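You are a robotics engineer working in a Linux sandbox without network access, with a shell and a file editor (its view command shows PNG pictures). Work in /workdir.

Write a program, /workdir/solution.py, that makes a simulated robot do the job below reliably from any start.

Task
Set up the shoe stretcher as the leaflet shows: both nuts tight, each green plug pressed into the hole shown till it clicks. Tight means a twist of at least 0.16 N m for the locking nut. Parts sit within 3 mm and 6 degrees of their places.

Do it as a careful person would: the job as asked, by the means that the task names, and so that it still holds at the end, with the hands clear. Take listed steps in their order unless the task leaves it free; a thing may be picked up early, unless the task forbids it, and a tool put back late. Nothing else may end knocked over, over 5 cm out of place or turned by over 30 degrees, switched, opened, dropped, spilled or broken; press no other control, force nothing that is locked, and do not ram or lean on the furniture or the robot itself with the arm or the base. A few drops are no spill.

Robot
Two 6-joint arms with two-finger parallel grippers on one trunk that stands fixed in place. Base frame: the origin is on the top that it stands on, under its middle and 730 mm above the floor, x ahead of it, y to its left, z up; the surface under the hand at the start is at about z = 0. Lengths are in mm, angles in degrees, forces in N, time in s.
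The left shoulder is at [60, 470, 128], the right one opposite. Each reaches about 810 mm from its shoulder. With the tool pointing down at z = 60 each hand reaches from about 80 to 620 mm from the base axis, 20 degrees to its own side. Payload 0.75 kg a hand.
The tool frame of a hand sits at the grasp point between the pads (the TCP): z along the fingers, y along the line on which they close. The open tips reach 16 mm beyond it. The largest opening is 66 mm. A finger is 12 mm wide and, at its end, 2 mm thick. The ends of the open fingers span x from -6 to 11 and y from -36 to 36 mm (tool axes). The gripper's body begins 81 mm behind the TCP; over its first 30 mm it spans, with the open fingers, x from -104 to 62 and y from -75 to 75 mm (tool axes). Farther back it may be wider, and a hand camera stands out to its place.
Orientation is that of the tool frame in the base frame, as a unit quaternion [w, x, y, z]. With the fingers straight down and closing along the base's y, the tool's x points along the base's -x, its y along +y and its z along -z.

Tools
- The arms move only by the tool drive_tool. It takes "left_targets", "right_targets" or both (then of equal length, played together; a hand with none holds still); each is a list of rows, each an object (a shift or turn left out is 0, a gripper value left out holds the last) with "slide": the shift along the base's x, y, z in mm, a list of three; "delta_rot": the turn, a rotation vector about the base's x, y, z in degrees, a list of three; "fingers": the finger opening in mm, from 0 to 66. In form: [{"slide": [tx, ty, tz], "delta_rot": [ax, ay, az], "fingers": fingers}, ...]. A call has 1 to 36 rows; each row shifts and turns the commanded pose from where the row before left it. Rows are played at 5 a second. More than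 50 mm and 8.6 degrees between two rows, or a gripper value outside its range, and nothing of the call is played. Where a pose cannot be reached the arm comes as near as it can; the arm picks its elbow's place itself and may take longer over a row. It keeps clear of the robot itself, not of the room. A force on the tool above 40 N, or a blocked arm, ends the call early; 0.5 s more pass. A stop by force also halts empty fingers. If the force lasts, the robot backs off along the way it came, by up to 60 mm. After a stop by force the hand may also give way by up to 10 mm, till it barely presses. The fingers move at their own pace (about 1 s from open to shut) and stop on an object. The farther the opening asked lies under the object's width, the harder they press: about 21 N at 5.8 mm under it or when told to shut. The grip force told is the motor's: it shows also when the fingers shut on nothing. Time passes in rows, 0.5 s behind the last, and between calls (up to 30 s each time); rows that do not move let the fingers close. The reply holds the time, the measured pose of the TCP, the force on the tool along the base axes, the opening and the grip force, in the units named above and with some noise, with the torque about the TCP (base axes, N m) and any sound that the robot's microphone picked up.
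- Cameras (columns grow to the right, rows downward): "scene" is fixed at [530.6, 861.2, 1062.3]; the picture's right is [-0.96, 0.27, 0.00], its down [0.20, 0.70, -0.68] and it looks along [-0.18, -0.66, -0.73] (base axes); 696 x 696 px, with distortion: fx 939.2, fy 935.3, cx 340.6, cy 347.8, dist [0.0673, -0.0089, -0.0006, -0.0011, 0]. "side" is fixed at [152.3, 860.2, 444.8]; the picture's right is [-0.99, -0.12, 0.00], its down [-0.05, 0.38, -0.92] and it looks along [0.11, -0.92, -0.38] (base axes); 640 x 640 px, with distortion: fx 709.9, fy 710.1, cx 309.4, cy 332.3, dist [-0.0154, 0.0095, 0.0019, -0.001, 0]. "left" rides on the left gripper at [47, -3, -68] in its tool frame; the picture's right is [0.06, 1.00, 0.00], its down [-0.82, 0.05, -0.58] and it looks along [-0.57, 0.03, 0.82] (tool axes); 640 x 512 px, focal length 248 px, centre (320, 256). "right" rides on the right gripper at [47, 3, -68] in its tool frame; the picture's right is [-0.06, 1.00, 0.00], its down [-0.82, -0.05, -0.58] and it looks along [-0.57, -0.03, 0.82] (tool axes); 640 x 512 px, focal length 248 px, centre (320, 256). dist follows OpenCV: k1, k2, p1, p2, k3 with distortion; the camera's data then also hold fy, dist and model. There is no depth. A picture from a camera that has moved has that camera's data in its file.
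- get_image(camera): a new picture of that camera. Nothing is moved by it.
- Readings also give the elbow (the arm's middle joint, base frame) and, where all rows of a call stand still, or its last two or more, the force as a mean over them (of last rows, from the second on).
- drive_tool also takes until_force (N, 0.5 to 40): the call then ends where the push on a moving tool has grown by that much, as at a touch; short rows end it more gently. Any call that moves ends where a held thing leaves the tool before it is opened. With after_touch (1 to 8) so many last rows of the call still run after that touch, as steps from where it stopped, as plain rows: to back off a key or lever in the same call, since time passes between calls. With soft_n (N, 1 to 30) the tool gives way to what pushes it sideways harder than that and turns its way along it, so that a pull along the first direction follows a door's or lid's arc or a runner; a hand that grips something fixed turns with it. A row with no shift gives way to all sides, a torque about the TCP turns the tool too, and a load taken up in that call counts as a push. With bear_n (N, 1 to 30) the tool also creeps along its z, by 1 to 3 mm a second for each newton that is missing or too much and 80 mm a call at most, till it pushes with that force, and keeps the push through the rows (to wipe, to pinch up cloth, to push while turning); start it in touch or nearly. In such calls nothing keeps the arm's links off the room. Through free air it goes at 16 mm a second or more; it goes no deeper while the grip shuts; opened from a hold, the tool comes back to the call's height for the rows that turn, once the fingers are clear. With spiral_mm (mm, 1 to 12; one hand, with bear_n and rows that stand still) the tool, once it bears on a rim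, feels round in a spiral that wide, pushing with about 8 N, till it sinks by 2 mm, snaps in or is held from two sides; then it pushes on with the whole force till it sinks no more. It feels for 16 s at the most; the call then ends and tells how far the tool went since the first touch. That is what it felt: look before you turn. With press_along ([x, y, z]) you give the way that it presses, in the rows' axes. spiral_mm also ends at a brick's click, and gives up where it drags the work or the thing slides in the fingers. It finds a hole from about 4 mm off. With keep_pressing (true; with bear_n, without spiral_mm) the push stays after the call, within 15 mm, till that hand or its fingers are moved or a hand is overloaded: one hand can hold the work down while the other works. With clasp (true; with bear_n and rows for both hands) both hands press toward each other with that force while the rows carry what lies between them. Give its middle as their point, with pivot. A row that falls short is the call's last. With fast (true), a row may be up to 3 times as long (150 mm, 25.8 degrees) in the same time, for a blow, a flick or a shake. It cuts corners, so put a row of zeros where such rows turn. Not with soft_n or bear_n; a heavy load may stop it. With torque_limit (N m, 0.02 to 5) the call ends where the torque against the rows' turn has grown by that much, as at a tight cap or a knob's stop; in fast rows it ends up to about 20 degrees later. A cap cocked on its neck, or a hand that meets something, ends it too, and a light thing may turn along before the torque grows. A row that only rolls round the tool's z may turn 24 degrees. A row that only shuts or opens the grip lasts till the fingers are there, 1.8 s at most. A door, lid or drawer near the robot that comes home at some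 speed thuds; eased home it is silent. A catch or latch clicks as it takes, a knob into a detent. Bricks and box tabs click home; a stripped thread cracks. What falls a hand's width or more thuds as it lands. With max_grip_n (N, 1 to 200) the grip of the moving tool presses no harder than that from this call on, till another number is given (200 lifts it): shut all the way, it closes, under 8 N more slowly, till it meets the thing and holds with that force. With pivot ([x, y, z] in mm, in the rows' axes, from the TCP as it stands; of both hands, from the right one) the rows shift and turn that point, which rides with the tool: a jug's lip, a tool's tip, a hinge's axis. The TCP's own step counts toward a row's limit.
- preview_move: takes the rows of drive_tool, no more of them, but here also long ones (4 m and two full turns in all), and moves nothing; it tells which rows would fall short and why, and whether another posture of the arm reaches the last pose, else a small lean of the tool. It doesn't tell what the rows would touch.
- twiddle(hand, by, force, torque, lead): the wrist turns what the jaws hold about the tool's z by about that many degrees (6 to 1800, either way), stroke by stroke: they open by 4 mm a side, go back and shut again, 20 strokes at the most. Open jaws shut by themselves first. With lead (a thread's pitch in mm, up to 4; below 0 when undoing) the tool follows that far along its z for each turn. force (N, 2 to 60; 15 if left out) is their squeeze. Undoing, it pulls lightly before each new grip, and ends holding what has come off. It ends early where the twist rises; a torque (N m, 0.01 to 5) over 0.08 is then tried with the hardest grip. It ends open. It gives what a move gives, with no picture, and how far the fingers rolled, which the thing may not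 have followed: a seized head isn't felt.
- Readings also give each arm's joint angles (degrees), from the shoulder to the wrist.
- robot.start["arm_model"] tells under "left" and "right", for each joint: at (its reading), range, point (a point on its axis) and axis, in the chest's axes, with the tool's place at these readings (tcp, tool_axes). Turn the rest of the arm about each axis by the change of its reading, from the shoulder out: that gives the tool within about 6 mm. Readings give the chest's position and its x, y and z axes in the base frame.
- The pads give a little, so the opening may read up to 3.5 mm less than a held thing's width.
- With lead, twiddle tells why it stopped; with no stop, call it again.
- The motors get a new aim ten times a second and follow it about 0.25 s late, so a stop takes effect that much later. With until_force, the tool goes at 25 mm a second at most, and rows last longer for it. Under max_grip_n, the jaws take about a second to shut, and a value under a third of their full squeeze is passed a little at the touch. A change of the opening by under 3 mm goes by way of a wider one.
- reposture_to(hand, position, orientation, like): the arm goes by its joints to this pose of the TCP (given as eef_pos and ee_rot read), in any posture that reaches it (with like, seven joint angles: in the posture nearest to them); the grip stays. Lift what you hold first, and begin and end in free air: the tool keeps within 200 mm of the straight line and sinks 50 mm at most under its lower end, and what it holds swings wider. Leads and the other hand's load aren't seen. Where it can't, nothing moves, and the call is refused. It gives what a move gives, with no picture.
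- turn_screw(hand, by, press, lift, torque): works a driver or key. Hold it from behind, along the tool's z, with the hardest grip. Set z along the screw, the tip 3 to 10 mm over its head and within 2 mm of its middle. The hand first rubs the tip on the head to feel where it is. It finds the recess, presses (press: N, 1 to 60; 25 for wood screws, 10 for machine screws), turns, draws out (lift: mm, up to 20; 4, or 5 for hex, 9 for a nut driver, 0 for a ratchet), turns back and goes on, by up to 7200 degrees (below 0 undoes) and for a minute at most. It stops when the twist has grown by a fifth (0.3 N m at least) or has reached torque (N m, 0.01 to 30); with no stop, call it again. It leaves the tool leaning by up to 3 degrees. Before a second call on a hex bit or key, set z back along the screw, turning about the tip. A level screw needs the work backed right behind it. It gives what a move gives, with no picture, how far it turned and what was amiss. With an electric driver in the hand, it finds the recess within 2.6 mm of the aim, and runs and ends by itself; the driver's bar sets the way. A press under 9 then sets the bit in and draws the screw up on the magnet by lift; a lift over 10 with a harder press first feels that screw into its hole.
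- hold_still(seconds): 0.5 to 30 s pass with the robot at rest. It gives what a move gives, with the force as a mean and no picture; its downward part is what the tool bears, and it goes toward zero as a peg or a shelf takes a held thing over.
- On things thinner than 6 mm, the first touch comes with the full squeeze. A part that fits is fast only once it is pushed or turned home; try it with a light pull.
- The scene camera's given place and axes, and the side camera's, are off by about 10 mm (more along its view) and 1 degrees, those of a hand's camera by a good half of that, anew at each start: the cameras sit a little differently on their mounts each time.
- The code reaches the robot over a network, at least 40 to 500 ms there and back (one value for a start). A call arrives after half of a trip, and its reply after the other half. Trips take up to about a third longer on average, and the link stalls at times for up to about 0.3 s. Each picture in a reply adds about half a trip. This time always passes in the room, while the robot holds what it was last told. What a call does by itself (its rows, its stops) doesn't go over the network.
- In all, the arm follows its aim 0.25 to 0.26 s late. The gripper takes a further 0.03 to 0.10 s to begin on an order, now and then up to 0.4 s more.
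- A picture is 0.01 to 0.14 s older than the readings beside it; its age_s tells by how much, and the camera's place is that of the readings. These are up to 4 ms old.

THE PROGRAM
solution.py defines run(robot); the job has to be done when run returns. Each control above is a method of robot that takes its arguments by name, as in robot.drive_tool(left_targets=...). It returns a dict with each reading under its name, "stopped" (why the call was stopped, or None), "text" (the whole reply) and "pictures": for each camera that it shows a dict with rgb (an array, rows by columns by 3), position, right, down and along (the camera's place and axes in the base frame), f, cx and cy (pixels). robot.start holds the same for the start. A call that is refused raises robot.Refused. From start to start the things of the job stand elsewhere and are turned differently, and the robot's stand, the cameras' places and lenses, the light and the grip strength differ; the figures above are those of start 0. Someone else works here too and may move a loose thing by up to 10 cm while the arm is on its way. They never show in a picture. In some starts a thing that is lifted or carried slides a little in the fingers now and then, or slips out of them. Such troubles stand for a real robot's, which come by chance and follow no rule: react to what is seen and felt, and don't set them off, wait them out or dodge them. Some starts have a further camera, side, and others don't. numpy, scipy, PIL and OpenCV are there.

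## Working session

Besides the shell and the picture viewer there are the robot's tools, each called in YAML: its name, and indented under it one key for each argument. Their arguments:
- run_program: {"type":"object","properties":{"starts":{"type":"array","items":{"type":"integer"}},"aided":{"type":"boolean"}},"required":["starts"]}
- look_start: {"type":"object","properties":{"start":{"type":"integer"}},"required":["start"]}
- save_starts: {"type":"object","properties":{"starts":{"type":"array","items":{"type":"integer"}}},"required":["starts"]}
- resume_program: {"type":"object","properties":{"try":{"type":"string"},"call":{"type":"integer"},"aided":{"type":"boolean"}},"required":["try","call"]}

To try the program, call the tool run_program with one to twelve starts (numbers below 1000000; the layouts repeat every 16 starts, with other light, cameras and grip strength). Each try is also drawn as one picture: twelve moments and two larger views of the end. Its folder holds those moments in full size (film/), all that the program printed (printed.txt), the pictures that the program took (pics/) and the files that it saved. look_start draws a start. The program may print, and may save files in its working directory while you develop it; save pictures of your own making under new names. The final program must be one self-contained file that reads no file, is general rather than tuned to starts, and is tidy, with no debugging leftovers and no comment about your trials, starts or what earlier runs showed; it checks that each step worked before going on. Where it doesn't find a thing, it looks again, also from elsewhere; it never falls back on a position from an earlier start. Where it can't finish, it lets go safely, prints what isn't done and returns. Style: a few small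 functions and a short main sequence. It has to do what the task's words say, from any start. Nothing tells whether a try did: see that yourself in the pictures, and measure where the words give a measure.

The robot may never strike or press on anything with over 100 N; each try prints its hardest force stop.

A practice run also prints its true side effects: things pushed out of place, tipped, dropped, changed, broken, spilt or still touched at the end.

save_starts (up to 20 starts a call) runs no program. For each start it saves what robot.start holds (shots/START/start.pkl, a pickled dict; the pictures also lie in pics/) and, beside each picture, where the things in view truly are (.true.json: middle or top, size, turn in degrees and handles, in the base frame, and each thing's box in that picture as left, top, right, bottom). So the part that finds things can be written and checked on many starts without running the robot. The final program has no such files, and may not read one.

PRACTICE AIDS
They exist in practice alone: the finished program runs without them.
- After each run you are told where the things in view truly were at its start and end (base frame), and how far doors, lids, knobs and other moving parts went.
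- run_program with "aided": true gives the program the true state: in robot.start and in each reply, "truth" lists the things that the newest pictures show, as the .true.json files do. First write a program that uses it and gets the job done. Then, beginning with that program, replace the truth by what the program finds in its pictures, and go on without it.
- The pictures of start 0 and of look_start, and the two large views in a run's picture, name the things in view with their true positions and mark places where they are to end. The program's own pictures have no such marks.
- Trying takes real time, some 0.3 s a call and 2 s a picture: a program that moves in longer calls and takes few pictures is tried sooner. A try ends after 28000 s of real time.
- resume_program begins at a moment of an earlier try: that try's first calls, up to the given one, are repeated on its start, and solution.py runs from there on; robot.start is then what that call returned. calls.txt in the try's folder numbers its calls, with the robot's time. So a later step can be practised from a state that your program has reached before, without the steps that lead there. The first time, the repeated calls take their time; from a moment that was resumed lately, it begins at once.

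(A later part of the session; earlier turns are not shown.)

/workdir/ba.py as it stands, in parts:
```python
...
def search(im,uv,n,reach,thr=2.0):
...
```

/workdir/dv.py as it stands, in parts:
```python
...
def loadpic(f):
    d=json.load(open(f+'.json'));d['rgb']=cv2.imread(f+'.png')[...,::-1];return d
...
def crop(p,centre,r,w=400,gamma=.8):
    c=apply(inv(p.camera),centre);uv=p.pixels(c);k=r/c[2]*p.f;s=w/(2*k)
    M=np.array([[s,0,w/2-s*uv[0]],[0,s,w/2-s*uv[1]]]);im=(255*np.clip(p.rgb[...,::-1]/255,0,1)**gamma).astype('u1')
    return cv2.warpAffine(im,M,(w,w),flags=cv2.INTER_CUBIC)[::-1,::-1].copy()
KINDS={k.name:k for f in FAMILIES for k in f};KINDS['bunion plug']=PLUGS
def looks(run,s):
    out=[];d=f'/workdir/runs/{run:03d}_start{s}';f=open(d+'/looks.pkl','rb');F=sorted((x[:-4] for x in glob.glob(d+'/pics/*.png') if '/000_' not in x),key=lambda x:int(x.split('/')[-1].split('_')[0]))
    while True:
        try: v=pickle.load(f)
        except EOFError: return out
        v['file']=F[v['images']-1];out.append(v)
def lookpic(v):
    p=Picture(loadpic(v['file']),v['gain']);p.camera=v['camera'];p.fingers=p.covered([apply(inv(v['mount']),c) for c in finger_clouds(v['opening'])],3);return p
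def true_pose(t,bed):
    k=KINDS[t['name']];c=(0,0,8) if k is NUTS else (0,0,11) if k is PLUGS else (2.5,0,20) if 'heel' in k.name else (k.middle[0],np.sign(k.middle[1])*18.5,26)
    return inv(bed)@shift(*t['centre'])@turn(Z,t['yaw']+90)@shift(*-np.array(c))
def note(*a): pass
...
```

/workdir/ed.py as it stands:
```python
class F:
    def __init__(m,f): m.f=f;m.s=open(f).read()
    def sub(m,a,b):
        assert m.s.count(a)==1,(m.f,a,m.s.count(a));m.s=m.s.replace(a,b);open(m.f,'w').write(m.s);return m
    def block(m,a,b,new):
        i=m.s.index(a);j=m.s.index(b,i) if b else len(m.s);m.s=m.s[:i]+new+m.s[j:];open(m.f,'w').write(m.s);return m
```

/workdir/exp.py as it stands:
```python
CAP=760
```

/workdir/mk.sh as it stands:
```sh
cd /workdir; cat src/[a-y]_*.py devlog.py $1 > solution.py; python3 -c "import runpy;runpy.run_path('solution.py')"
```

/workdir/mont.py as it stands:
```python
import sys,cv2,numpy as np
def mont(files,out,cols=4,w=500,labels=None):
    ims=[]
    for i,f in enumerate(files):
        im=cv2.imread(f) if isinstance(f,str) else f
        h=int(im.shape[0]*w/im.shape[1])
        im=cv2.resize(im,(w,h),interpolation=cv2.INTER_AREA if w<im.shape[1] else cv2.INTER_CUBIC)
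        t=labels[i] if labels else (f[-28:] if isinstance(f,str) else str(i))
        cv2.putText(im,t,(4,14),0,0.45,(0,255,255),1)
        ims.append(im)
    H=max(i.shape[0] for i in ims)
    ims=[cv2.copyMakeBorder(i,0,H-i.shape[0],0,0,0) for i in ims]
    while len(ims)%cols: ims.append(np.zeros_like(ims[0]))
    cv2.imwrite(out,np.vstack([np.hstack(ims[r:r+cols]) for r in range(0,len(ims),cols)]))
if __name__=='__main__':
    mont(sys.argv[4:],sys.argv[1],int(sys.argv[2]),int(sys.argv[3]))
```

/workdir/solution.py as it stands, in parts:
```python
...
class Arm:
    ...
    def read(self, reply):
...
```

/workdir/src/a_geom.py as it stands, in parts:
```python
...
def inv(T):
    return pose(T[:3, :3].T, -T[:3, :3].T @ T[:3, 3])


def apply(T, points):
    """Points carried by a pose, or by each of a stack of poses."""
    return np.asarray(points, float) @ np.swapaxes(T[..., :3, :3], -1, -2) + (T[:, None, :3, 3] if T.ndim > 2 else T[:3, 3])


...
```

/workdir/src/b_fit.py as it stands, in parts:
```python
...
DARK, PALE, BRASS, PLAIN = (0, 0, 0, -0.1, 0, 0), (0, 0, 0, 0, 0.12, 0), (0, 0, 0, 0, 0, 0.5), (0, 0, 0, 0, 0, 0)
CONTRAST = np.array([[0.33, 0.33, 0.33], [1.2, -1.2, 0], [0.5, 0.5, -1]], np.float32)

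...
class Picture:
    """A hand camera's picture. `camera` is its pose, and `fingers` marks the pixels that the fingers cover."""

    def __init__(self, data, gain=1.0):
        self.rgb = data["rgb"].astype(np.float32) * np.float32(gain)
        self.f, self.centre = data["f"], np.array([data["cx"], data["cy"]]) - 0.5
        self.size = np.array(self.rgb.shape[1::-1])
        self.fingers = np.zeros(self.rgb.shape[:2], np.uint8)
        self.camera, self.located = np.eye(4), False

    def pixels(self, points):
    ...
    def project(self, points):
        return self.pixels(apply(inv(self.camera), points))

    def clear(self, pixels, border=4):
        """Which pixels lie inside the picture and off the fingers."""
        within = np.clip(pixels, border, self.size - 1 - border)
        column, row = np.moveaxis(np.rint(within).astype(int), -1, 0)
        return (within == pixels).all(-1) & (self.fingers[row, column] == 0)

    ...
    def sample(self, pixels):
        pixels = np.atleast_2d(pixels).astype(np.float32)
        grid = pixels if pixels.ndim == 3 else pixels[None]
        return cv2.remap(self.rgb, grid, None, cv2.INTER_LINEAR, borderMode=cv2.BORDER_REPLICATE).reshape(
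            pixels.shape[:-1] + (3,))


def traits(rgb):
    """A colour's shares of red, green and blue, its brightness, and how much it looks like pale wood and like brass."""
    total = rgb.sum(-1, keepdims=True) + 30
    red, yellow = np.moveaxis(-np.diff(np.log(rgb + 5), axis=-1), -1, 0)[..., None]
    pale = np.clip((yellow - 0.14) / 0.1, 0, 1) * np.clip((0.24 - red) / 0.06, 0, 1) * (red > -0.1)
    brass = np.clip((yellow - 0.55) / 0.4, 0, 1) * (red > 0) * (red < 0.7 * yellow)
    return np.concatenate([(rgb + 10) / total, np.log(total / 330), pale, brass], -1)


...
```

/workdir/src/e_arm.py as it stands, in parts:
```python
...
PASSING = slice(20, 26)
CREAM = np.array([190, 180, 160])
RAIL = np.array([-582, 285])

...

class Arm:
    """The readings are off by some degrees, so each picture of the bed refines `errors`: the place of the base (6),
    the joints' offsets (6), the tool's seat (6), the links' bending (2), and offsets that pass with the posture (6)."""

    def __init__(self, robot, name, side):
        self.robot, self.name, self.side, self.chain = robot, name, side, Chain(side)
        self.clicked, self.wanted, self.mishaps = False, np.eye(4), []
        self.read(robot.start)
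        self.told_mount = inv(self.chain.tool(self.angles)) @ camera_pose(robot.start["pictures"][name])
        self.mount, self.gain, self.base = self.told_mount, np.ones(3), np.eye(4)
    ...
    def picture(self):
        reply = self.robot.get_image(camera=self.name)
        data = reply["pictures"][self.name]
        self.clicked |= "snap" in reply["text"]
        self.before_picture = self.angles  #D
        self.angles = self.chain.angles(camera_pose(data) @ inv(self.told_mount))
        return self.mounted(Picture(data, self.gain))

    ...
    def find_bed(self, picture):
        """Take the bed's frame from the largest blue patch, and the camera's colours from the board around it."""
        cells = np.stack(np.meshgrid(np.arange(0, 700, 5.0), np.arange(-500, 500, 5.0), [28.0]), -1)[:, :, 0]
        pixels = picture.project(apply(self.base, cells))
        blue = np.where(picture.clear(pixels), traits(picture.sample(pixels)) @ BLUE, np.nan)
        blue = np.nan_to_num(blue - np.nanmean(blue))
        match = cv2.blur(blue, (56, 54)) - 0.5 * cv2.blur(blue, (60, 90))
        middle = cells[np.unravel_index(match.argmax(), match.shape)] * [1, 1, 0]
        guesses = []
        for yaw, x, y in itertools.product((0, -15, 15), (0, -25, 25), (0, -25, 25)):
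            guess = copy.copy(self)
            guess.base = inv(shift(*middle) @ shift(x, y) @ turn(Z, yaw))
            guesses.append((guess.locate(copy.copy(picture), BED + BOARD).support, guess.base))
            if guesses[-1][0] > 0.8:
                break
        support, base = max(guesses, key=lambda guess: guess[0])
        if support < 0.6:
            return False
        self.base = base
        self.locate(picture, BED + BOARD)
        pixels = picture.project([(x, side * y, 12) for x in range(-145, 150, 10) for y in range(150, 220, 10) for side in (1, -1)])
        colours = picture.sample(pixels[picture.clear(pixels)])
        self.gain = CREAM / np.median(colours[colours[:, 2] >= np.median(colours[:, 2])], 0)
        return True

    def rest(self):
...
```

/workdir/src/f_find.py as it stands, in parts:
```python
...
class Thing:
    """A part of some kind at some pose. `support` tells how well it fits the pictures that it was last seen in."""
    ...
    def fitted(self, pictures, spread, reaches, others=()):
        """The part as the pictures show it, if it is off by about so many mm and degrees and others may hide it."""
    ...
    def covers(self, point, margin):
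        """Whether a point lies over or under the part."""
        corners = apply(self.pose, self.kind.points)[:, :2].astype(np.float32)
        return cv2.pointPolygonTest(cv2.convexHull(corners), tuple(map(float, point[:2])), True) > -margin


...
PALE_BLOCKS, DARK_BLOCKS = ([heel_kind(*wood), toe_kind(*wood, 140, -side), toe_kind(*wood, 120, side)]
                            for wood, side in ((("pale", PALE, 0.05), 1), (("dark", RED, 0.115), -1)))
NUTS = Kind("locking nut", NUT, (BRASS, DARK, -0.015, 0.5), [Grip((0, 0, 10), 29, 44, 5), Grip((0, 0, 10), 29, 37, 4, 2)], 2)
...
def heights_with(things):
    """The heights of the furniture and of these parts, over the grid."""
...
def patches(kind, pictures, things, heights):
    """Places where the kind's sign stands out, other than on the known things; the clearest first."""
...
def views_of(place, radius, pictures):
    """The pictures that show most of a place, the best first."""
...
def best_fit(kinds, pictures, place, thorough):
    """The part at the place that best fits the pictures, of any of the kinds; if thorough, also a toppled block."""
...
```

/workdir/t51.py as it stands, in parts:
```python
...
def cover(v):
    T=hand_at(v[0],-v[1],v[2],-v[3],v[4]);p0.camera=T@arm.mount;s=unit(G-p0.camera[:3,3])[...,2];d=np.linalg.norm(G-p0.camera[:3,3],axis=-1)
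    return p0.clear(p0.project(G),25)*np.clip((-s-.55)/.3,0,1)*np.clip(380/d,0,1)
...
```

```bash
cd /workdir && cat > /tmp/e2.py <<'EOF'
from ed import F
F('src/e_arm.py').sub('CREAM = np.array([190, 180, 160])\n','').sub('''        pixels = picture.project([(x, side * y, 12) for x in range(-145, 150, 10) for y in range(150, 220, 10) for side in (1, -1)])
        colours = picture.sample(pixels[picture.clear(pixels)])
        self.gain = CREAM / np.median(colours[colours[:, 2] >= np.median(colours[:, 2])], 0)
        return True
''','''        self.gain = white_balance(picture)
        note("  gain", self.name, self.gain.round(2))  #D
        return True
''').sub('''and the camera's colours from the board around it."""''','''and set the camera's colours right."""''').sub('''class Arm:
''','''def white_balance(picture):
    """The gains that give the board its true colour or, if the board is burnt out, the steel plates on the bed."""
    def colours(xs, ys, z):
        pixels = picture.project([(x, side * y, z) for x in xs for y in ys for side in (1, -1)])
        return picture.sample(pixels[picture.clear(pixels)])

    board = colours(range(-145, 150, 10), range(150, 220, 10), 12)
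    board = np.median(board[board[:, 2] >= np.median(board[:, 2])], 0)
    return CREAM / board if board.max() < BURNT else STEEL / np.median(colours(range(-10, 70, 4), (45, 55, 90, 100), 40), 0)


class Arm:
''')
F('src/b_fit.py').sub('''CONTRAST = np''','''CREAM, STEEL, BURNT = np.float32([190, 180, 160]), np.float32([112, 113, 111]), 245
CONTRAST = np''').sub('''        self.rgb = data["rgb"].astype(np.float32) * np.float32(gain)
''','''        raw = data["rgb"].astype(np.float32)
        self.rgb = raw * np.float32(gain)
        self.rgb += np.clip((raw - BURNT) / 7, 0, 1) * ((self.rgb / CREAM).max(2, keepdims=True) * CREAM - self.rgb)
''').sub('''`fingers` marks the pixels that the fingers cover."""''','''`fingers` marks the pixels that the fingers cover.
    A colour channel that is burnt out is taken to be as bright as the other two."""''')
EOF
PYTHONPATH=. python3 /tmp/e2.py; python3 -c "
import numpy as np
print(-np.diff(np.log(np.array([112,113,111])+5))+np.diff(np.log(np.array([190,180,160])+5)))"
cat > t83.py <<'EOF'
from dv import *
import dv
def uv(c): return -np.diff(np.log(c+5),axis=-1)
for s,h in ((100,'left'),(251,'left'),(200,'left'),(96,'right')):
    L=[v for v in looks(34,s) if v['hand']==h]
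    dv.BURNT=245
    G=[]
    for v in L[:5]:
        v=dict(v,gain=np.ones(3));p=lookpic(v)
        try: G.append(white_balance(p))
        except Exception as e: pass
    print(s,h,L[0]['gain'],[str(g) for g in G])
    g=np.median(G,0);R=[]
    for v in L[:60]:
        th=[Thing(KINDS[t['name']],true_pose(t,v['bed'])) for t in v['truth'] if t['name'] in KINDS and t['tilt']<3]
        P=[]
        for gain,b in ((v['gain'],999),(g,999),(g,245)):
            dv.BURNT=b;P.append(lookpic(dict(v,gain=gain)))
        for t in th:
            if 'pale' in t.kind.name and views_of(t.middle,0.6*t.kind.size,P[:1]):
                R.append([t.fitted([p],(4,4,1,1.5,1.5,4),(7,4,2.5),[o for o in th if o is not t]).support for p in P])
    R=np.array(R)
    if len(R): print(len(R),np.percentile(R,[5,20,50,80],axis=0).T)
t=time.time();d=loadpic(v['file']);t=time.time();Picture(d);print(time.time()-t)
EOF
python3 t83.py
```

```text
[-0.06115442 -0.09731592]
100 left [0.75 0.71 0.72] ['[0.67 0.72 0.77]', '[0.77 0.84 0.9 ]', '[0.78 0.82 0.86]', '[0.71 0.78 0.82]', '[0.8  0.86 0.92]']
132 [[0.   0.   0.67 0.72]
 [0.82 0.9  0.93 0.99]
 [0.82 0.9  0.93 0.99]]
251 left [0.75 0.71 0.72] ['[0.79 0.8  0.84]', '[0.81 0.82 0.88]', '[0.69 0.71 0.75]', '[0.89 0.91 1.  ]', '[0.74 0.77 0.81]']
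38 [[0.   0.   0.68 0.76]
 [0.84 0.91 0.94 0.97]
 [0.84 0.91 0.94 0.97]]
200 left [0.84 1.   1.06] ['[0.82 0.98 1.05]', '[0.79 0.95 1.01]', '[0.67 0.8  0.86]', '[0.95 1.15 1.33]', '[0.76 0.92 0.99]']
20 [[0.   0.77 0.88 0.98]
 [0.72 0.85 0.91 0.99]
 [0.72 0.85 0.91 0.99]]
96 right [0.77 0.75 0.7 ] ['[0.86 0.84 0.78]', '[0.84 0.81 0.75]', '[0.96 0.94 0.87]', '[0.86 0.83 0.77]', '[0.79 0.77 0.71]']
17 [[0.83 0.85 0.88 0.91]
 [0.84 0.85 0.89 0.92]
 [0.83 0.85 0.89 0.92]]
0.018285036087036133
```

```bash
cd /workdir; cat > t84.py <<'EOF'
from dv import *
import dv
def uv(c): return -np.diff(np.log(c+5),axis=-1)
ims=[]
for s in (100,251,200,96,210,236):
  for h in ('left','right'):
    L=[v for v in looks(34,s) if v['hand']==h]
    g=L[0]['gain']
    if (s,h) in ((100,'left'),(251,'left')): g=np.median([white_balance(lookpic(dict(v,gain=np.ones(3)))) for v in L[:5]],0)
    R=[];T=[]
    for v in L[:70]:
        th=[Thing(KINDS[t['name']],true_pose(t,v['bed'])) for t in v['truth'] if t['name'] in KINDS and t['tilt']<3]
        p=lookpic(dict(v,gain=g))
        pts=np.array([(x,sd*y,0) for x in range(-150,150,20) for y in range(440,560,20) for sd in (1,-1)]);px=p.project(pts);T.append(p.sample(px)[p.clear(px)&(apply(inv(p.camera),pts)[:,2]>30)])
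        for t in th:
            if 'pale' in t.kind.name and views_of(t.middle,0.6*t.kind.size,[p]):
                px=p.project(apply(t.pose,t.kind.middle+0.7*(t.kind.body.points-t.kind.middle)));c=p.sample(px)[p.clear(px)]
                if len(c)>8:
                    R.append((np.percentile(uv(c)[:,0],40),np.median(uv(c)[:,1]),np.median(c[:,0])))
                    if R[-1][0]>0.205 and len(ims)<12: ims.append(crop(p,t.middle,70,300,1));print('   ',v['file'],t.kind.name,np.round(R[-1],2))
    T=np.vstack(T)
    print(s,h,len(R),np.percentile(R,[0,20,50,80,100],axis=0).T[0] if R else '','table',np.percentile(uv(T),[10,50,90],axis=0).T.ravel(),np.median(T[:,0]).round())
while len(ims)%4: ims.append(ims[0]*0)
cv2.imwrite('tmp/a.png',np.vstack([np.hstack(ims[k:k+4]) for k in range(0,len(ims),4)]))
EOF
python3 t84.py
```

```text
    /workdir/runs/034_start100/pics/012_left pale heel block [  0.21   0.44 163.09]
100 left 131 [0.05 0.05 0.05 0.13 0.21] table [0.19 0.21 0.23 0.31 0.35 0.38] 167.0
    /workdir/runs/034_start100/pics/029_right pale heel block [  0.22   0.45 152.64]
    /workdir/runs/034_start100/pics/181_right pale heel block [  0.24   0.46 146.42]
100 right 20 [0.05 0.1  0.15 0.17 0.24] table [0.2  0.23 0.26 0.33 0.38 0.42] 140.0
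251 left 38 [0.05 0.05 0.13 0.16 0.2 ] table [0.18 0.2  0.22 0.27 0.32 0.36] 168.0
251 right 13 [0.06 0.07 0.09 0.13 0.17] table [0.22 0.25 0.26 0.34 0.39 0.42] 143.0
    /workdir/runs/034_start200/pics/012_left pale heel block [  0.22   0.44 166.25]
    /workdir/runs/034_start200/pics/073_left short pale toe block [  0.24   0.42 112.94]
    /workdir/runs/034_start200/pics/076_left short pale toe block [  0.26   0.42 113.69]
200 left 20 [0.05 0.05 0.18 0.2  0.26] table [0.19 0.22 0.26 0.31 0.36 0.41] 170.0
    /workdir/runs/034_start200/pics/241_right pale heel block [  0.21   0.39 133.93]
    /workdir/runs/034_start200/pics/263_right pale heel block [  0.22   0.4  132.88]
    /workdir/runs/034_start200/pics/274_right pale heel block [  0.21   0.38 132.75]
    /workdir/runs/034_start200/pics/290_right pale heel block [  0.22   0.39 134.46]
    /workdir/runs/034_start200/pics/303_right pale heel block [  0.21   0.39 126.57]
    /workdir/runs/034_start200/pics/314_right pale heel block [  0.21   0.4  121.57]
200 right 53 [0.09 0.12 0.15 0.21 0.22] table [0.17 0.23 0.25 0.31 0.37 0.41] 152.0
96 left 22 [0.08 0.16 0.18 0.19 0.22] table [0.19 0.21 0.24 0.28 0.34 0.37] 165.0
96 right 25 [0.06 0.15 0.17 0.2  0.2 ] table [0.19 0.22 0.25 0.28 0.35 0.38] 117.0
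210 left 27 [0.16 0.17 0.18 0.19 0.23] table [0.19 0.22 0.25 0.3  0.35 0.39] 155.0
210 right 59 [0.17 0.17 0.18 0.19 0.2 ] table [0.07 0.2  0.23 0.18 0.33 0.38] 136.0
236 left 21 [0.16 0.17 0.18 0.2  0.25] table [0.2  0.24 0.26 0.31 0.35 0.4 ] 169.0
236 right 37 [0.16 0.17 0.18 0.21 0.21] table [0.13 0.23 0.25 0.27 0.36 0.4 ] 131.0
```

View /workdir/tmp/a.png

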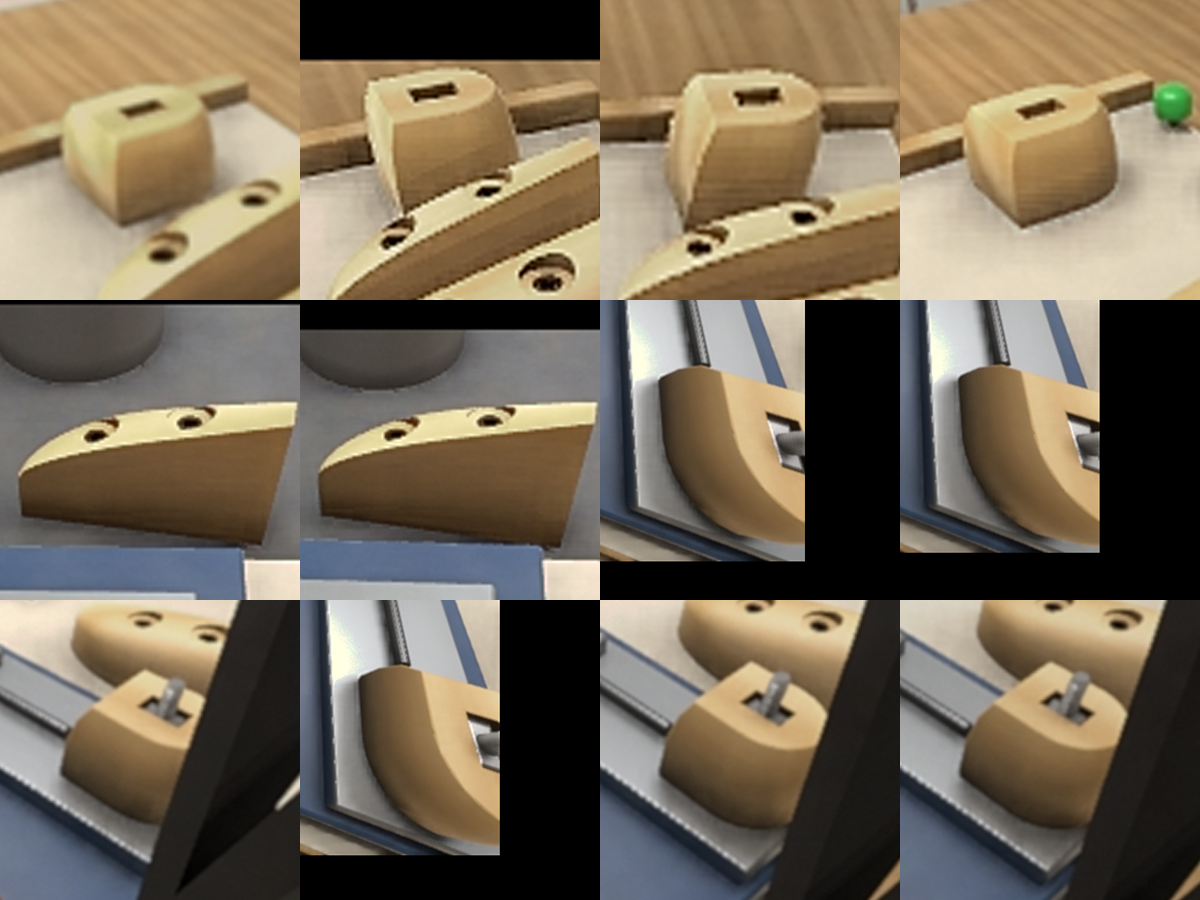

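```bash
cd /workdir && cat > t85.py <<'EOF'
from dv import *
import dv
old=dv.traits
def new(rgb):
    t=old(rgb)
    red, yellow = np.moveaxis(-np.diff(np.log(rgb + 5), axis=-1), -1, 0)
    t[...,4]=np.clip((yellow - 0.14) / 0.1, 0, 1)*np.interp(red,(-0.12,-0.1,0.18,0.23,0.3,0.36),(0,1,1,0.25,0.25,0))
    return t
for s in (100,251,200,96,210,236):
    L=looks(34,s);g={h:[v for v in L if v['hand']==h][0]['gain'] for h in ('left','right')}
    if s in (100,251): g['left']=np.median([white_balance(lookpic(dict(v,gain=np.ones(3)))) for v in L[:3]],0)
    P=[lookpic(dict(v,gain=g[v['hand']])) for v in L[6:15]];v=L[8]
    th=[Thing(KINDS[t['name']],true_pose(t,v['bed'])) for t in {t['name']+str(t['centre']):t for v in L[6:15] for t in v['truth']}.values() if t['name'] in KINDS]
    for nm,tr,least in (('old',old,.05),('tail strict',new,.05),('tail loose',new,.015)):
        dv.traits=tr
        for k in PALE_BLOCKS: k.least=least
        known=[t for t in th if 'dark' in t.kind.name];F=list(known);t0=time.time();search(PALE_BLOCKS,P,F,False)
        o=[(t.kind.name[:5],round(float(t.support),2),round(float(min(np.linalg.norm(t.middle-u.middle) for u in th if u.kind is t.kind)),1)) for t in F[len(known):]]
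        fp=[]
        for place in patches(PALE_BLOCKS[0],P,th,heights_with([]))[:12]:
            views=views_of(place,84,P)[:2]
            if views and not any(t.covers(place,5) for t in th):
                b=best_fit(PALE_BLOCKS[:1],views,place,True)
                if not any(t.covers(b.middle,0) for t in th): fp.append(round(float(b.support),2))
        print(s,nm.ljust(12),o,'false',sorted(fp)[::-1][:5],flush=True)
EOF
time python3 t85.py
```

```text
100 old          [('pale ', 0.91, 0.8), ('short', 1.03, 0.7), ('long ', 0.93, 1.2)] false [0.57, 0.54, 0.5, 0.49, 0.48]
100 tail strict  [('pale ', 0.91, 0.8), ('short', 1.03, 0.7), ('long ', 0.96, 1.2)] false [0.57, 0.54, 0.53, 0.5, 0.48]
100 tail loose   [('pale ', 0.91, 0.8), ('short', 1.03, 0.7), ('long ', 0.96, 1.2)] false [0.57, 0.54, 0.53, 0.5, 0.48]
251 old          [('pale ', 0.91, 0.7), ('long ', 0.99, 0.8), ('short', 1.0, 0.8)] false [0.58, 0.57, 0.56, 0.56, 0.56]
251 tail strict  [('pale ', 0.91, 0.7), ('short', 1.0, 0.8), ('long ', 0.97, 2.9)] false [0.57, 0.57, 0.56, 0.56, 0.56]
251 tail loose   [('pale ', 0.91, 0.7), ('short', 1.0, 0.8), ('long ', 0.97, 2.9)] false [0.57, 0.57, 0.56, 0.56, 0.56]
200 old          [('long ', 0.85, 12.1), ('short', 0.91, 0.8), ('pale ', 0.92, 1.2)] false [0.58, 0.58, 0.58, 0.58, 0.57]
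200 tail strict  [('long ', 0.99, 2.2), ('short', 0.91, 0.8), ('pale ', 0.94, 1.2)] false [0.58, 0.58, 0.57, 0.56, 0.53]
200 tail loose   [('long ', 0.99, 2.2), ('short', 0.91, 0.8), ('pale ', 0.94, 1.2)] false [0.58, 0.58, 0.57, 0.56, 0.53]
96 old          [('long ', 0.97, 1.9), ('short', 0.97, 0.4), ('pale ', 0.8, 1.1)] false [0.6, 0.6, 0.54, 0.53, 0.51]
96 tail strict  [('long ', 0.97, 1.9), ('short', 0.97, 0.3), ('pale ', 0.8, 1.1)] false [0.6, 0.6, 0.55, 0.55, 0.51]
96 tail loose   [('long ', 0.97, 1.9), ('short', 0.97, 0.3), ('pale ', 0.8, 1.1)] false [0.6, 0.6, 0.55, 0.55, 0.51]
210 old          [('long ', 1.04, 0.9), ('pale ', 0.98, 0.7), ('short', 0.92, 0.4)] false [0.66, 0.62, 0.61, 0.59, 0.59]
210 tail strict  [('long ', 1.04, 0.9), ('pale ', 0.99, 0.7), ('short', 1.01, 0.4)] false [0.62, 0.6, 0.59, 0.58, 0.58]
210 tail loose   [('long ', 1.04, 0.9), ('pale ', 0.99, 0.7), ('short', 1.01, 0.4)] false [0.62, 0.6, 0.59, 0.58, 0.58]
236 old          [('pale ', 0.93, 0.4), ('long ', 1.0, 1.4), ('short', 0.89, 0.3)] false [0.58, 0.58, 0.54, 0.53, 0.5]
236 tail strict  [('pale ', 0.94, 0.4), ('long ', 1.01, 1.4), ('short', 0.97, 0.3)] false [0.59, 0.55, 0.55, 0.52, 0.49]
236 tail loose   [('pale ', 0.94, 0.4), ('long ', 1.01, 1.4), ('short', 0.97, 0.3)] false [0.59, 0.56, 0.55, 0.52, 0.49]
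real	3m52.193s
user	3m50.829s
sys	0m0.126s
```

```bash
cd /workdir && cat > /tmp/e3.py <<'EOF'
from ed import F
F('src/b_fit.py').sub('''np.clip((0.24 - red) / 0.06, 0, 1) * (red > -0.1)''','''np.interp(red, (-0.12, -0.1, 0.18, 0.23, 0.3, 0.36), (0, 1, 1, 0.25, 0.25, 0))''').sub('''like pale wood and like brass."""''','''like pale wood and like brass.
    In the shade, pale wood is as brown as the table; that counts a little."""''')
F('src/f_find.py').sub('("pale", PALE, 0.05)','("pale", PALE, 0.015)')
EOF
PYTHONPATH=. python3 /tmp/e3.py; python3 - <<'EOF'
import sys;sys.path.insert(0,'/workdir')
from dv import *
a=np.random.rand(500,30,3).astype('f4')*255
t=time.time();b=traits(a);print(b.dtype,time.time()-t)
EOF
echo CAP=3000 > exp.py; sh mk.sh exp.py; python3 -c "import ast;ast.parse(open('solution.py').read())"; rm -rf runs/034_*/film; df -h . | tail -1
```

```text
float64 0.0011553764343261719
/dev/vda        252G  3.5G   78G   5% /
```

run_program:
  starts: [100,251,96,200,210,236]
  aided: true

```text
start 100: the program ran to its end; ended at 1491 s after 946 calls; force stops 0; side effects: none; picture: runs/035_start100/film.png
truly, at the start (base frame, mm): long pale toe block middle [380.0, 83.0, 38.0], turned -90.0 degrees; short pale toe block middle [390.0, 162.0, 38.0], turned -90.0 degrees; pale heel block middle [412.0, 250.0, 32.0], turned -90.0 degrees; long dark toe block middle [445.0, -282.0, 38.0], turned -86.0 degrees; short dark toe block middle [141.0, -245.0, 26.0], turned -154.0 degrees; dark heel block middle [412.0, -460.0, 32.0], turned -90.0 degrees; bunion plug middle [204.0, 145.0, 23.0], turned -4.0 degrees; bunion plug middle [144.0, 15.0, 11.0], turned -150.0 degrees; locking nut middle [248.0, 88.0, 20.0], turned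 142.0 degrees; bunion plug middle [329.0, -383.0, 23.0], turned -169.0 degrees; bunion plug middle [280.0, -318.0, 23.0], turned 3.0 degrees; locking nut middle [271.0, -452.0, 20.0], turned 28.0 degrees; shoe stretcher bed middle [350.0, -105.0, 53.0], turned -90.0 degrees; cream work board middle [350.0, -105.0, 12.0], turned -90.0 degrees; shoe stretcher leaflet middle [636.0, -76.0, 133.0], turned -90.0 degrees
truly, at the end (base frame, mm): long pale toe block middle [291.0, -60.0, 66.0], turned -90.0 degrees; short pale toe block middle [301.0, -4.0, 66.0], turned -90.0 degrees; pale heel block middle [447.0, -32.0, 60.0], turned -90.0 degrees; long dark toe block middle [291.0, -149.0, 66.0], turned -90.0 degrees; short dark toe block middle [301.0, -204.0, 66.0], turned -90.0 degrees; dark heel block middle [447.0, -177.0, 60.0], turned -90.0 degrees; bunion plug middle [276.0, -7.0, 73.0], turned -20.0 degrees; bunion plug middle [318.0, -57.0, 84.0], turned -150.0 degrees; locking nut middle [445.0, -33.0, 88.0], turned 98.0 degrees; bunion plug middle [318.0, -201.0, 82.0], turned -171.0 degrees; bunion plug middle [276.0, -152.0, 76.0], turned 2.0 degrees; locking nut middle [445.0, -177.0, 88.0], turned 34.0 degrees; shoe stretcher bed middle [350.0, -105.0, 53.0], turned -90.0 degrees
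The shoe stretcher is set up.

start 251: the program ran to its end; ended at 1304 s after 894 calls; force stops 0; side effects: none; picture: runs/035_start251/film.png
truly, at the start (base frame, mm): long pale toe block middle [380.0, 133.0, 38.0], turned -90.0 degrees; short pale toe block middle [154.0, -75.0, 26.0], turned -16.0 degrees; pale heel block middle [412.0, 300.0, 32.0], turned -90.0 degrees; long dark toe block middle [380.0, -243.0, 38.0], turned -90.0 degrees; short dark toe block middle [390.0, -322.0, 38.0], turned -90.0 degrees; dark heel block middle [412.0, -410.0, 32.0], turned -90.0 degrees; bunion plug middle [148.0, 116.0, 11.0], turned -89.0 degrees; bunion plug middle [258.0, 149.0, 23.0], turned 119.0 degrees; locking nut middle [155.0, 47.0, 8.0], turned -3.0 degrees; bunion plug middle [243.0, -423.0, 23.0], turned 20.0 degrees; bunion plug middle [129.0, -289.0, 9.0], turned -128.0 degrees; locking nut middle [333.0, -376.0, 20.0], turned 92.0 degrees; shoe stretcher bed middle [350.0, -55.0, 53.0], turned -90.0 degrees; cream work board middle [350.0, -55.0, 12.0], turned -90.0 degrees; shoe stretcher leaflet middle [638.0, -47.0, 133.0], turned -91.0 degrees
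truly, at the end (base frame, mm): long pale toe block middle [291.0, -10.0, 66.0], turned -90.0 degrees; short pale toe block middle [301.0, 45.0, 66.0], turned -90.0 degrees; pale heel block middle [447.0, 17.0, 60.0], turned -90.0 degrees; long dark toe block middle [290.0, -98.0, 66.0], turned -90.0 degrees; short dark toe block middle [301.0, -154.0, 66.0], turned -90.0 degrees; dark heel block middle [447.0, -127.0, 60.0], turned -90.0 degrees; bunion plug middle [318.0, -7.0, 84.0], turned -133.0 degrees; bunion plug middle [276.0, 42.0, 73.0], turned 149.0 degrees; locking nut middle [445.0, 17.0, 88.0], turned -145.0 degrees; bunion plug middle [318.0, -151.0, 82.0], turned 21.0 degrees; bunion plug middle [275.0, -101.0, 76.0], turned -108.0 degrees; locking nut middle [445.0, -127.0, 88.0], turned 95.0 degrees
The shoe stretcher is set up.

start 96: the program ran to its end; ended at 1231 s after 985 calls; force stops 0; side effects: none; picture: runs/035_start96/film.png
truly, at the start (base frame, mm): long pale toe block middle [380.0, 133.0, 38.0], turned -90.0 degrees; short pale toe block middle [390.0, 212.0, 38.0], turned -90.0 degrees; pale heel block middle [412.0, 300.0, 32.0], turned -90.0 degrees; long dark toe block middle [139.0, -234.0, 33.0], turned -82.0 degrees; short dark toe block middle [390.0, -322.0, 38.0], turned -90.0 degrees; dark heel block middle [412.0, -410.0, 32.0], turned -90.0 degrees; bunion plug middle [482.0, 210.0, 23.0], turned 95.0 degrees; bunion plug middle [165.0, 186.0, 11.0], turned 116.0 degrees; locking nut middle [180.0, 142.0, 8.0], turned -101.0 degrees; bunion plug middle [491.0, -334.0, 23.0], turned 74.0 degrees; bunion plug middle [415.0, -243.0, 23.0], turned 70.0 degrees; locking nut middle [516.0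, -414.0, 14.0], turned 66.0 degrees; shoe stretcher bed middle [350.0, -55.0, 53.0], turned -90.0 degrees; cream work board middle [350.0, -55.0, 12.0], turned -90.0 degrees; shoe stretcher leaflet middle [628.0, -26.0, 133.0], turned -92.0 degrees
truly, at the end (base frame, mm): long pale toe block middle [290.0, -10.0, 66.0], turned -90.0 degrees; short pale toe block middle [300.0, 45.0, 66.0], turned -90.0 degrees; pale heel block middle [447.0, 18.0, 60.0], turned -87.0 degrees; long dark toe block middle [290.0, -99.0, 66.0], turned -90.0 degrees; short dark toe block middle [301.0, -154.0, 66.0], turned -90.0 degrees; dark heel block middle [447.0, -126.0, 60.0], turned -89.0 degrees; bunion plug middle [275.0, 42.0, 73.0], turned 109.0 degrees; bunion plug middle [317.0, -7.0, 84.0], turned 175.0 degrees; locking nut middle [445.0, 17.0, 88.0], turned -14.0 degrees; bunion plug middle [318.0, -151.0, 82.0], turned 86.0 degrees; bunion plug middle [275.0, -102.0, 76.0], turned 26.0 degrees; locking nut middle [445.0, -127.0, 88.0], turned 101.0 degrees
The shoe stretcher is set up.

start 200: the program ran to its end; ended at 1174 s after 936 calls; force stops 0; side effects: none; picture: runs/035_start200/film.png
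truly, at the start (base frame, mm): long pale toe block middle [380.0, 133.0, 38.0], turned -90.0 degrees; short pale toe block middle [146.0, 40.0, 26.0], turned -9.0 degrees; pale heel block middle [412.0, 300.0, 32.0], turned -90.0 degrees; long dark toe block middle [380.0, -243.0, 38.0], turned -90.0 degrees; short dark toe block middle [390.0, -322.0, 38.0], turned -90.0 degrees; dark heel block middle [412.0, -410.0, 32.0], turned -90.0 degrees; bunion plug middle [155.0, -47.0, 11.0], turned 82.0 degrees; bunion plug middle [494.0, 318.0, 23.0], turned 136.0 degrees; locking nut middle [481.0, 245.0, 20.0], turned -44.0 degrees; bunion plug middle [161.0, -172.0, 11.0], turned -145.0 degrees; bunion plug middle [293.0, -501.0, 11.0], turned -76.0 degrees; locking nut middle [234.0, -246.0, 20.0], turned -52.0 degrees; shoe stretcher bed middle [350.0, -55.0, 53.0], turned -90.0 degrees; cream work board middle [350.0, -55.0, 12.0], turned -90.0 degrees; shoe stretcher leaflet middle [638.0, -29.0, 133.0], turned -91.0 degrees
truly, at the end (base frame, mm): long pale toe block middle [289.0, -11.0, 66.0], turned -90.0 degrees; short pale toe block middle [300.0, 44.0, 66.0], turned -90.0 degrees; pale heel block middle [447.0, 17.0, 60.0], turned -90.0 degrees; long dark toe block middle [290.0, -99.0, 66.0], turned -90.0 degrees; short dark toe block middle [300.0, -154.0, 66.0], turned -90.0 degrees; dark heel block middle [446.0, -127.0, 60.0], turned -90.0 degrees; bunion plug middle [316.0, -8.0, 84.0], turned 24.0 degrees; bunion plug middle [275.0, 42.0, 73.0], turned 120.0 degrees; locking nut middle [445.0, 17.0, 88.0], turned 69.0 degrees; bunion plug middle [275.0, -102.0, 76.0], turned 125.0 degrees; bunion plug middle [317.0, -152.0, 82.0], turned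 -121.0 degrees; locking nut middle [444.0, -127.0, 88.0], turned -145.0 degrees
The shoe stretcher is set up.

start 210: the program ran to its end; ended at 1492 s after 1060 calls; force stops 0; side effects: none; picture: runs/035_start210/film.png
truly, at the start (base frame, mm): long pale toe block middle [380.0, 183.0, 38.0], turned -90.0 degrees; short pale toe block middle [390.0, 262.0, 38.0], turned -90.0 degrees; pale heel block middle [412.0, 350.0, 32.0], turned -90.0 degrees; long dark toe block middle [380.0, -193.0, 38.0], turned -90.0 degrees; short dark toe block middle [390.0, -272.0, 38.0], turned -90.0 degrees; dark heel block middle [412.0, -360.0, 32.0], turned -90.0 degrees; bunion plug middle [148.0, 259.0, 11.0], turned 152.0 degrees; bunion plug middle [154.0, 77.0, 11.0], turned 34.0 degrees; locking nut middle [208.0, 224.0, 20.0], turned 4.0 degrees; bunion plug middle [238.0, -347.0, 23.0], turned 122.0 degrees; bunion plug middle [293.0, -350.0, 23.0], turned 70.0 degrees; locking nut middle [142.0, -192.0, 8.0], turned -130.0 degrees; shoe stretcher bed middle [350.0, -5.0, 53.0], turned -90.0 degrees; cream work board middle [350.0, -5.0, 12.0], turned -90.0 degrees; shoe stretcher leaflet middle [620.0, 90.0, 133.0], turned -90.0 degrees
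truly, at the end (base frame, mm): long pale toe block middle [290.0, 39.0, 66.0], turned -90.0 degrees; short pale toe block middle [300.0, 94.0, 66.0], turned -90.0 degrees; pale heel block middle [447.0, 67.0, 60.0], turned -90.0 degrees; long dark toe block middle [290.0, -49.0, 66.0], turned -90.0 degrees; short dark toe block middle [300.0, -104.0, 66.0], turned -90.0 degrees; dark heel block middle [446.0, -77.0, 60.0], turned -90.0 degrees; bunion plug middle [275.0, 92.0, 73.0], turned -133.0 degrees; bunion plug middle [317.0, 42.0, 84.0], turned 123.0 degrees; locking nut middle [445.0, -77.0, 88.0], turned 151.0 degrees; bunion plug middle [275.0, -51.0, 76.0], turned 91.0 degrees; bunion plug middle [317.0, -102.0, 82.0], turned 70.0 degrees; locking nut middle [445.0, 67.0, 88.0], turned -85.0 degrees
The shoe stretcher is set up.

start 236: the program ran to its end; ended at 1599 s after 1113 calls; force stops 0; side effects: none; picture: runs/035_start236/film.png
truly, at the start (base frame, mm): long pale toe block middle [380.0, 133.0, 38.0], turned -90.0 degrees; short pale toe block middle [390.0, 212.0, 38.0], turned -90.0 degrees; pale heel block middle [412.0, 300.0, 32.0], turned -90.0 degrees; long dark toe block middle [380.0, -243.0, 38.0], turned -90.0 degrees; short dark toe block middle [501.0, -346.0, 38.0], turned 9.0 degrees; dark heel block middle [412.0, -410.0, 32.0], turned -90.0 degrees; bunion plug middle [245.0, 113.0, 23.0], turned 14.0 degrees; bunion plug middle [164.0, 176.0, 11.0], turned 95.0 degrees; locking nut middle [177.0, 129.0, 14.0], turned 87.0 degrees; bunion plug middle [427.0, -494.0, 11.0], turned -121.0 degrees; bunion plug middle [245.0, -392.0, 23.0], turned 56.0 degrees; locking nut middle [341.0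, -443.0, 20.0], turned -118.0 degrees; shoe stretcher bed middle [350.0, -55.0, 53.0], turned -90.0 degrees; cream work board middle [350.0, -55.0, 12.0], turned -90.0 degrees; shoe stretcher leaflet middle [625.0, -49.0, 133.0], turned -90.0 degrees
truly, at the end (base frame, mm): long pale toe block middle [291.0, -10.0, 66.0], turned -90.0 degrees; short pale toe block middle [301.0, 44.0, 66.0], turned -90.0 degrees; pale heel block middle [448.0, 17.0, 60.0], turned -87.0 degrees; long dark toe block middle [291.0, -99.0, 66.0], turned -90.0 degrees; short dark toe block middle [301.0, -155.0, 66.0], turned -90.0 degrees; dark heel block middle [447.0, -128.0, 60.0], turned -90.0 degrees; bunion plug middle [318.0, -8.0, 84.0], turned 59.0 degrees; bunion plug middle [276.0, 41.0, 73.0], turned 125.0 degrees; locking nut middle [446.0, 17.0, 88.0], turned -74.0 degrees; bunion plug middle [318.0, -152.0, 82.0], turned -180.0 degrees; bunion plug middle [276.0, -101.0, 76.0], turned -6.0 degrees; locking nut middle [445.0, -127.0, 88.0], turned 156.0 degrees
The shoe stretcher is set up.
```

```bash
cd /workdir; for s in 100 251 96 200 210 236; do echo == $s; grep -E "TROUBLE|gain|turned|TIGHT|BED ALONE|REFUSED|pressed" runs/035_start$s/log.txt | cut -c1-150; done; grep -h onstud runs/035_start*/log.txt | head -8
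```

```text
== 100
  gain left [0.74 0.81 0.86]
  gain right [0.83 0.88 0.92]
    turned 2216
    turned 2209
  TROUBLE the short pale toe block is not where it was
    pressed [False, True] gap -1.2
    pressed [False, True] gap -2.0
    pressed [False, True] gap -1.5
      TIGHT ROUTE 824 [16. 15.] [-194.  177.   72.] [-151.  141.   73.]
      TIGHT ROUTE 1128 [122. 123.] [-152.  138.   75.] [-161.   83.   73.]
    pressed [False, True] gap -2.0
== 251
  gain left [0.69 0.7  0.75]
  gain right [0.83 0.82 0.84]
    turned 2202
    turned 2174
    pressed [False, True] gap -1.7
    pressed [False, True] gap -2.0
    pressed [True, False] gap -1.0
    pressed [False, True] gap -1.5
== 96
  gain left [0.92 0.92 0.87]
  gain right [0.83 0.82 0.77]
   REFUSED drive_tool row 3 steps farther than a row can; nothing moved
  TROUBLE row 3 steps farther than a row can; nothing moved
    turned 2160
    turned 2174
    pressed [False, True] gap -1.4
    pressed [False, True] gap -1.9
    pressed [True, False] gap -0.3
    pressed [False, True] gap -1.5
== 200
  gain left [0.84 1.   1.06]
  gain right [0.9 0.9 0.9]
    turned 2263
    turned 2275
    pressed [False, True] gap -1.1
    pressed [False, True] gap -1.1
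    pressed [True, False] gap -0.4
      TIGHT ROUTE 282 [14. 14.] [-205.  -51.   74.] [-150.  -30.   74.]
      TIGHT ROUTE 382 [11. 14.] [-147.  -28.   77.] [-140.   28.   74.]
      TIGHT ROUTE 7836 [53. 58.] [-137.   27.   76.] [-194.    4.   71.]
      TIGHT ROUTE 357 [49.  0.] [-195.   11.   47.] [-31.  48. 125.]
    pressed [False, True] gap -1.6
== 210
  gain left [1.11 1.08 1.06]
  gain right [1.29 0.92 0.76]
      TIGHT ROUTE 157 [17. 20.] [-222.   25.   71.] [-243.  -86.   68.]
    turned 2237
  TROUBLE out of reach
  TROUBLE out of reach
  TROUBLE out of reach
  TROUBLE out of reach
  TROUBLE out of reach
  TROUBLE out of reach
  TROUBLE out of reach
  TROUBLE the locking nut is not where it was
  TROUBLE the locking nut cannot be gripped
  TROUBLE the locking nut is not where it was
      TIGHT ROUTE 407 [ 0. 31.] [-66. 455. 262.] [-224. -160.   56.]
    turned 2204
    pressed [False, True] gap -0.3
    pressed [False, True] gap -1.0
    pressed [True, False] gap -1.4
    pressed [True, False] gap -2.1
== 236
  gain left [1.17 1.24 1.26]
  gain right [0.94 0.93 0.91]
    turned 2202
    turned 2194
    pressed [False, True] gap -1.7
    pressed [False, True] gap -1.6
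    pressed [True, False] gap -0.6
    pressed [False, True] gap -1.9
    onstud #36 locking nut sup 0.77 at [ 94.7 -71.9  87.5] t0 d [-0.2  0.3 -1.8] | true [ 0.3 -0.1 -0.5] t0 y135
    onstud #37 locking nut sup 0.78 at [ 94.7 -71.9  86.6] t0 d [-0.2  0.3 -2.6] | true [ 0.3 -0.1 -0.6] t0 y180
    onstud #38 locking nut sup 0.76 at [ 94.6 -71.9  85.5] t0 d [-0.3  0.4 -3.8] | true [ 0.4 -0.1 -0.5] t0 y-135
    onstud #39 locking nut sup 0.75 at [ 94.6 -71.8  84.4] t0 d [-0.4  0.4 -4.9] | true [ 0.5 -0.2 -1.4] t0 y-91
    onstud #40 locking nut sup 0.75 at [ 94.8 -71.8  83.5] t0 d [-0.2  0.4 -5.8] | true [ 0.3 -0.2 -1.5] t0 y-46
    onstud #41 locking nut sup 0.77 at [ 94.7 -71.9  82.4] t0 d [-0.2  0.4 -6.9] | true [ 0.3 -0.2 -1.4] t0 y-2
    onstud #42 locking nut sup 0.76 at [ 94.6 -71.6  81.6] t0 d [-0.3  0.6 -7.6] | true [ 0.4 -0.4 -1.6] t0 y124
    onstud #54 locking nut sup 0.71 at [95.1 72.1 87.3] t0 d [-0.2 -0.1 -0.9] | true [-0.1 -0.1 -0.3] t0 y-172
```

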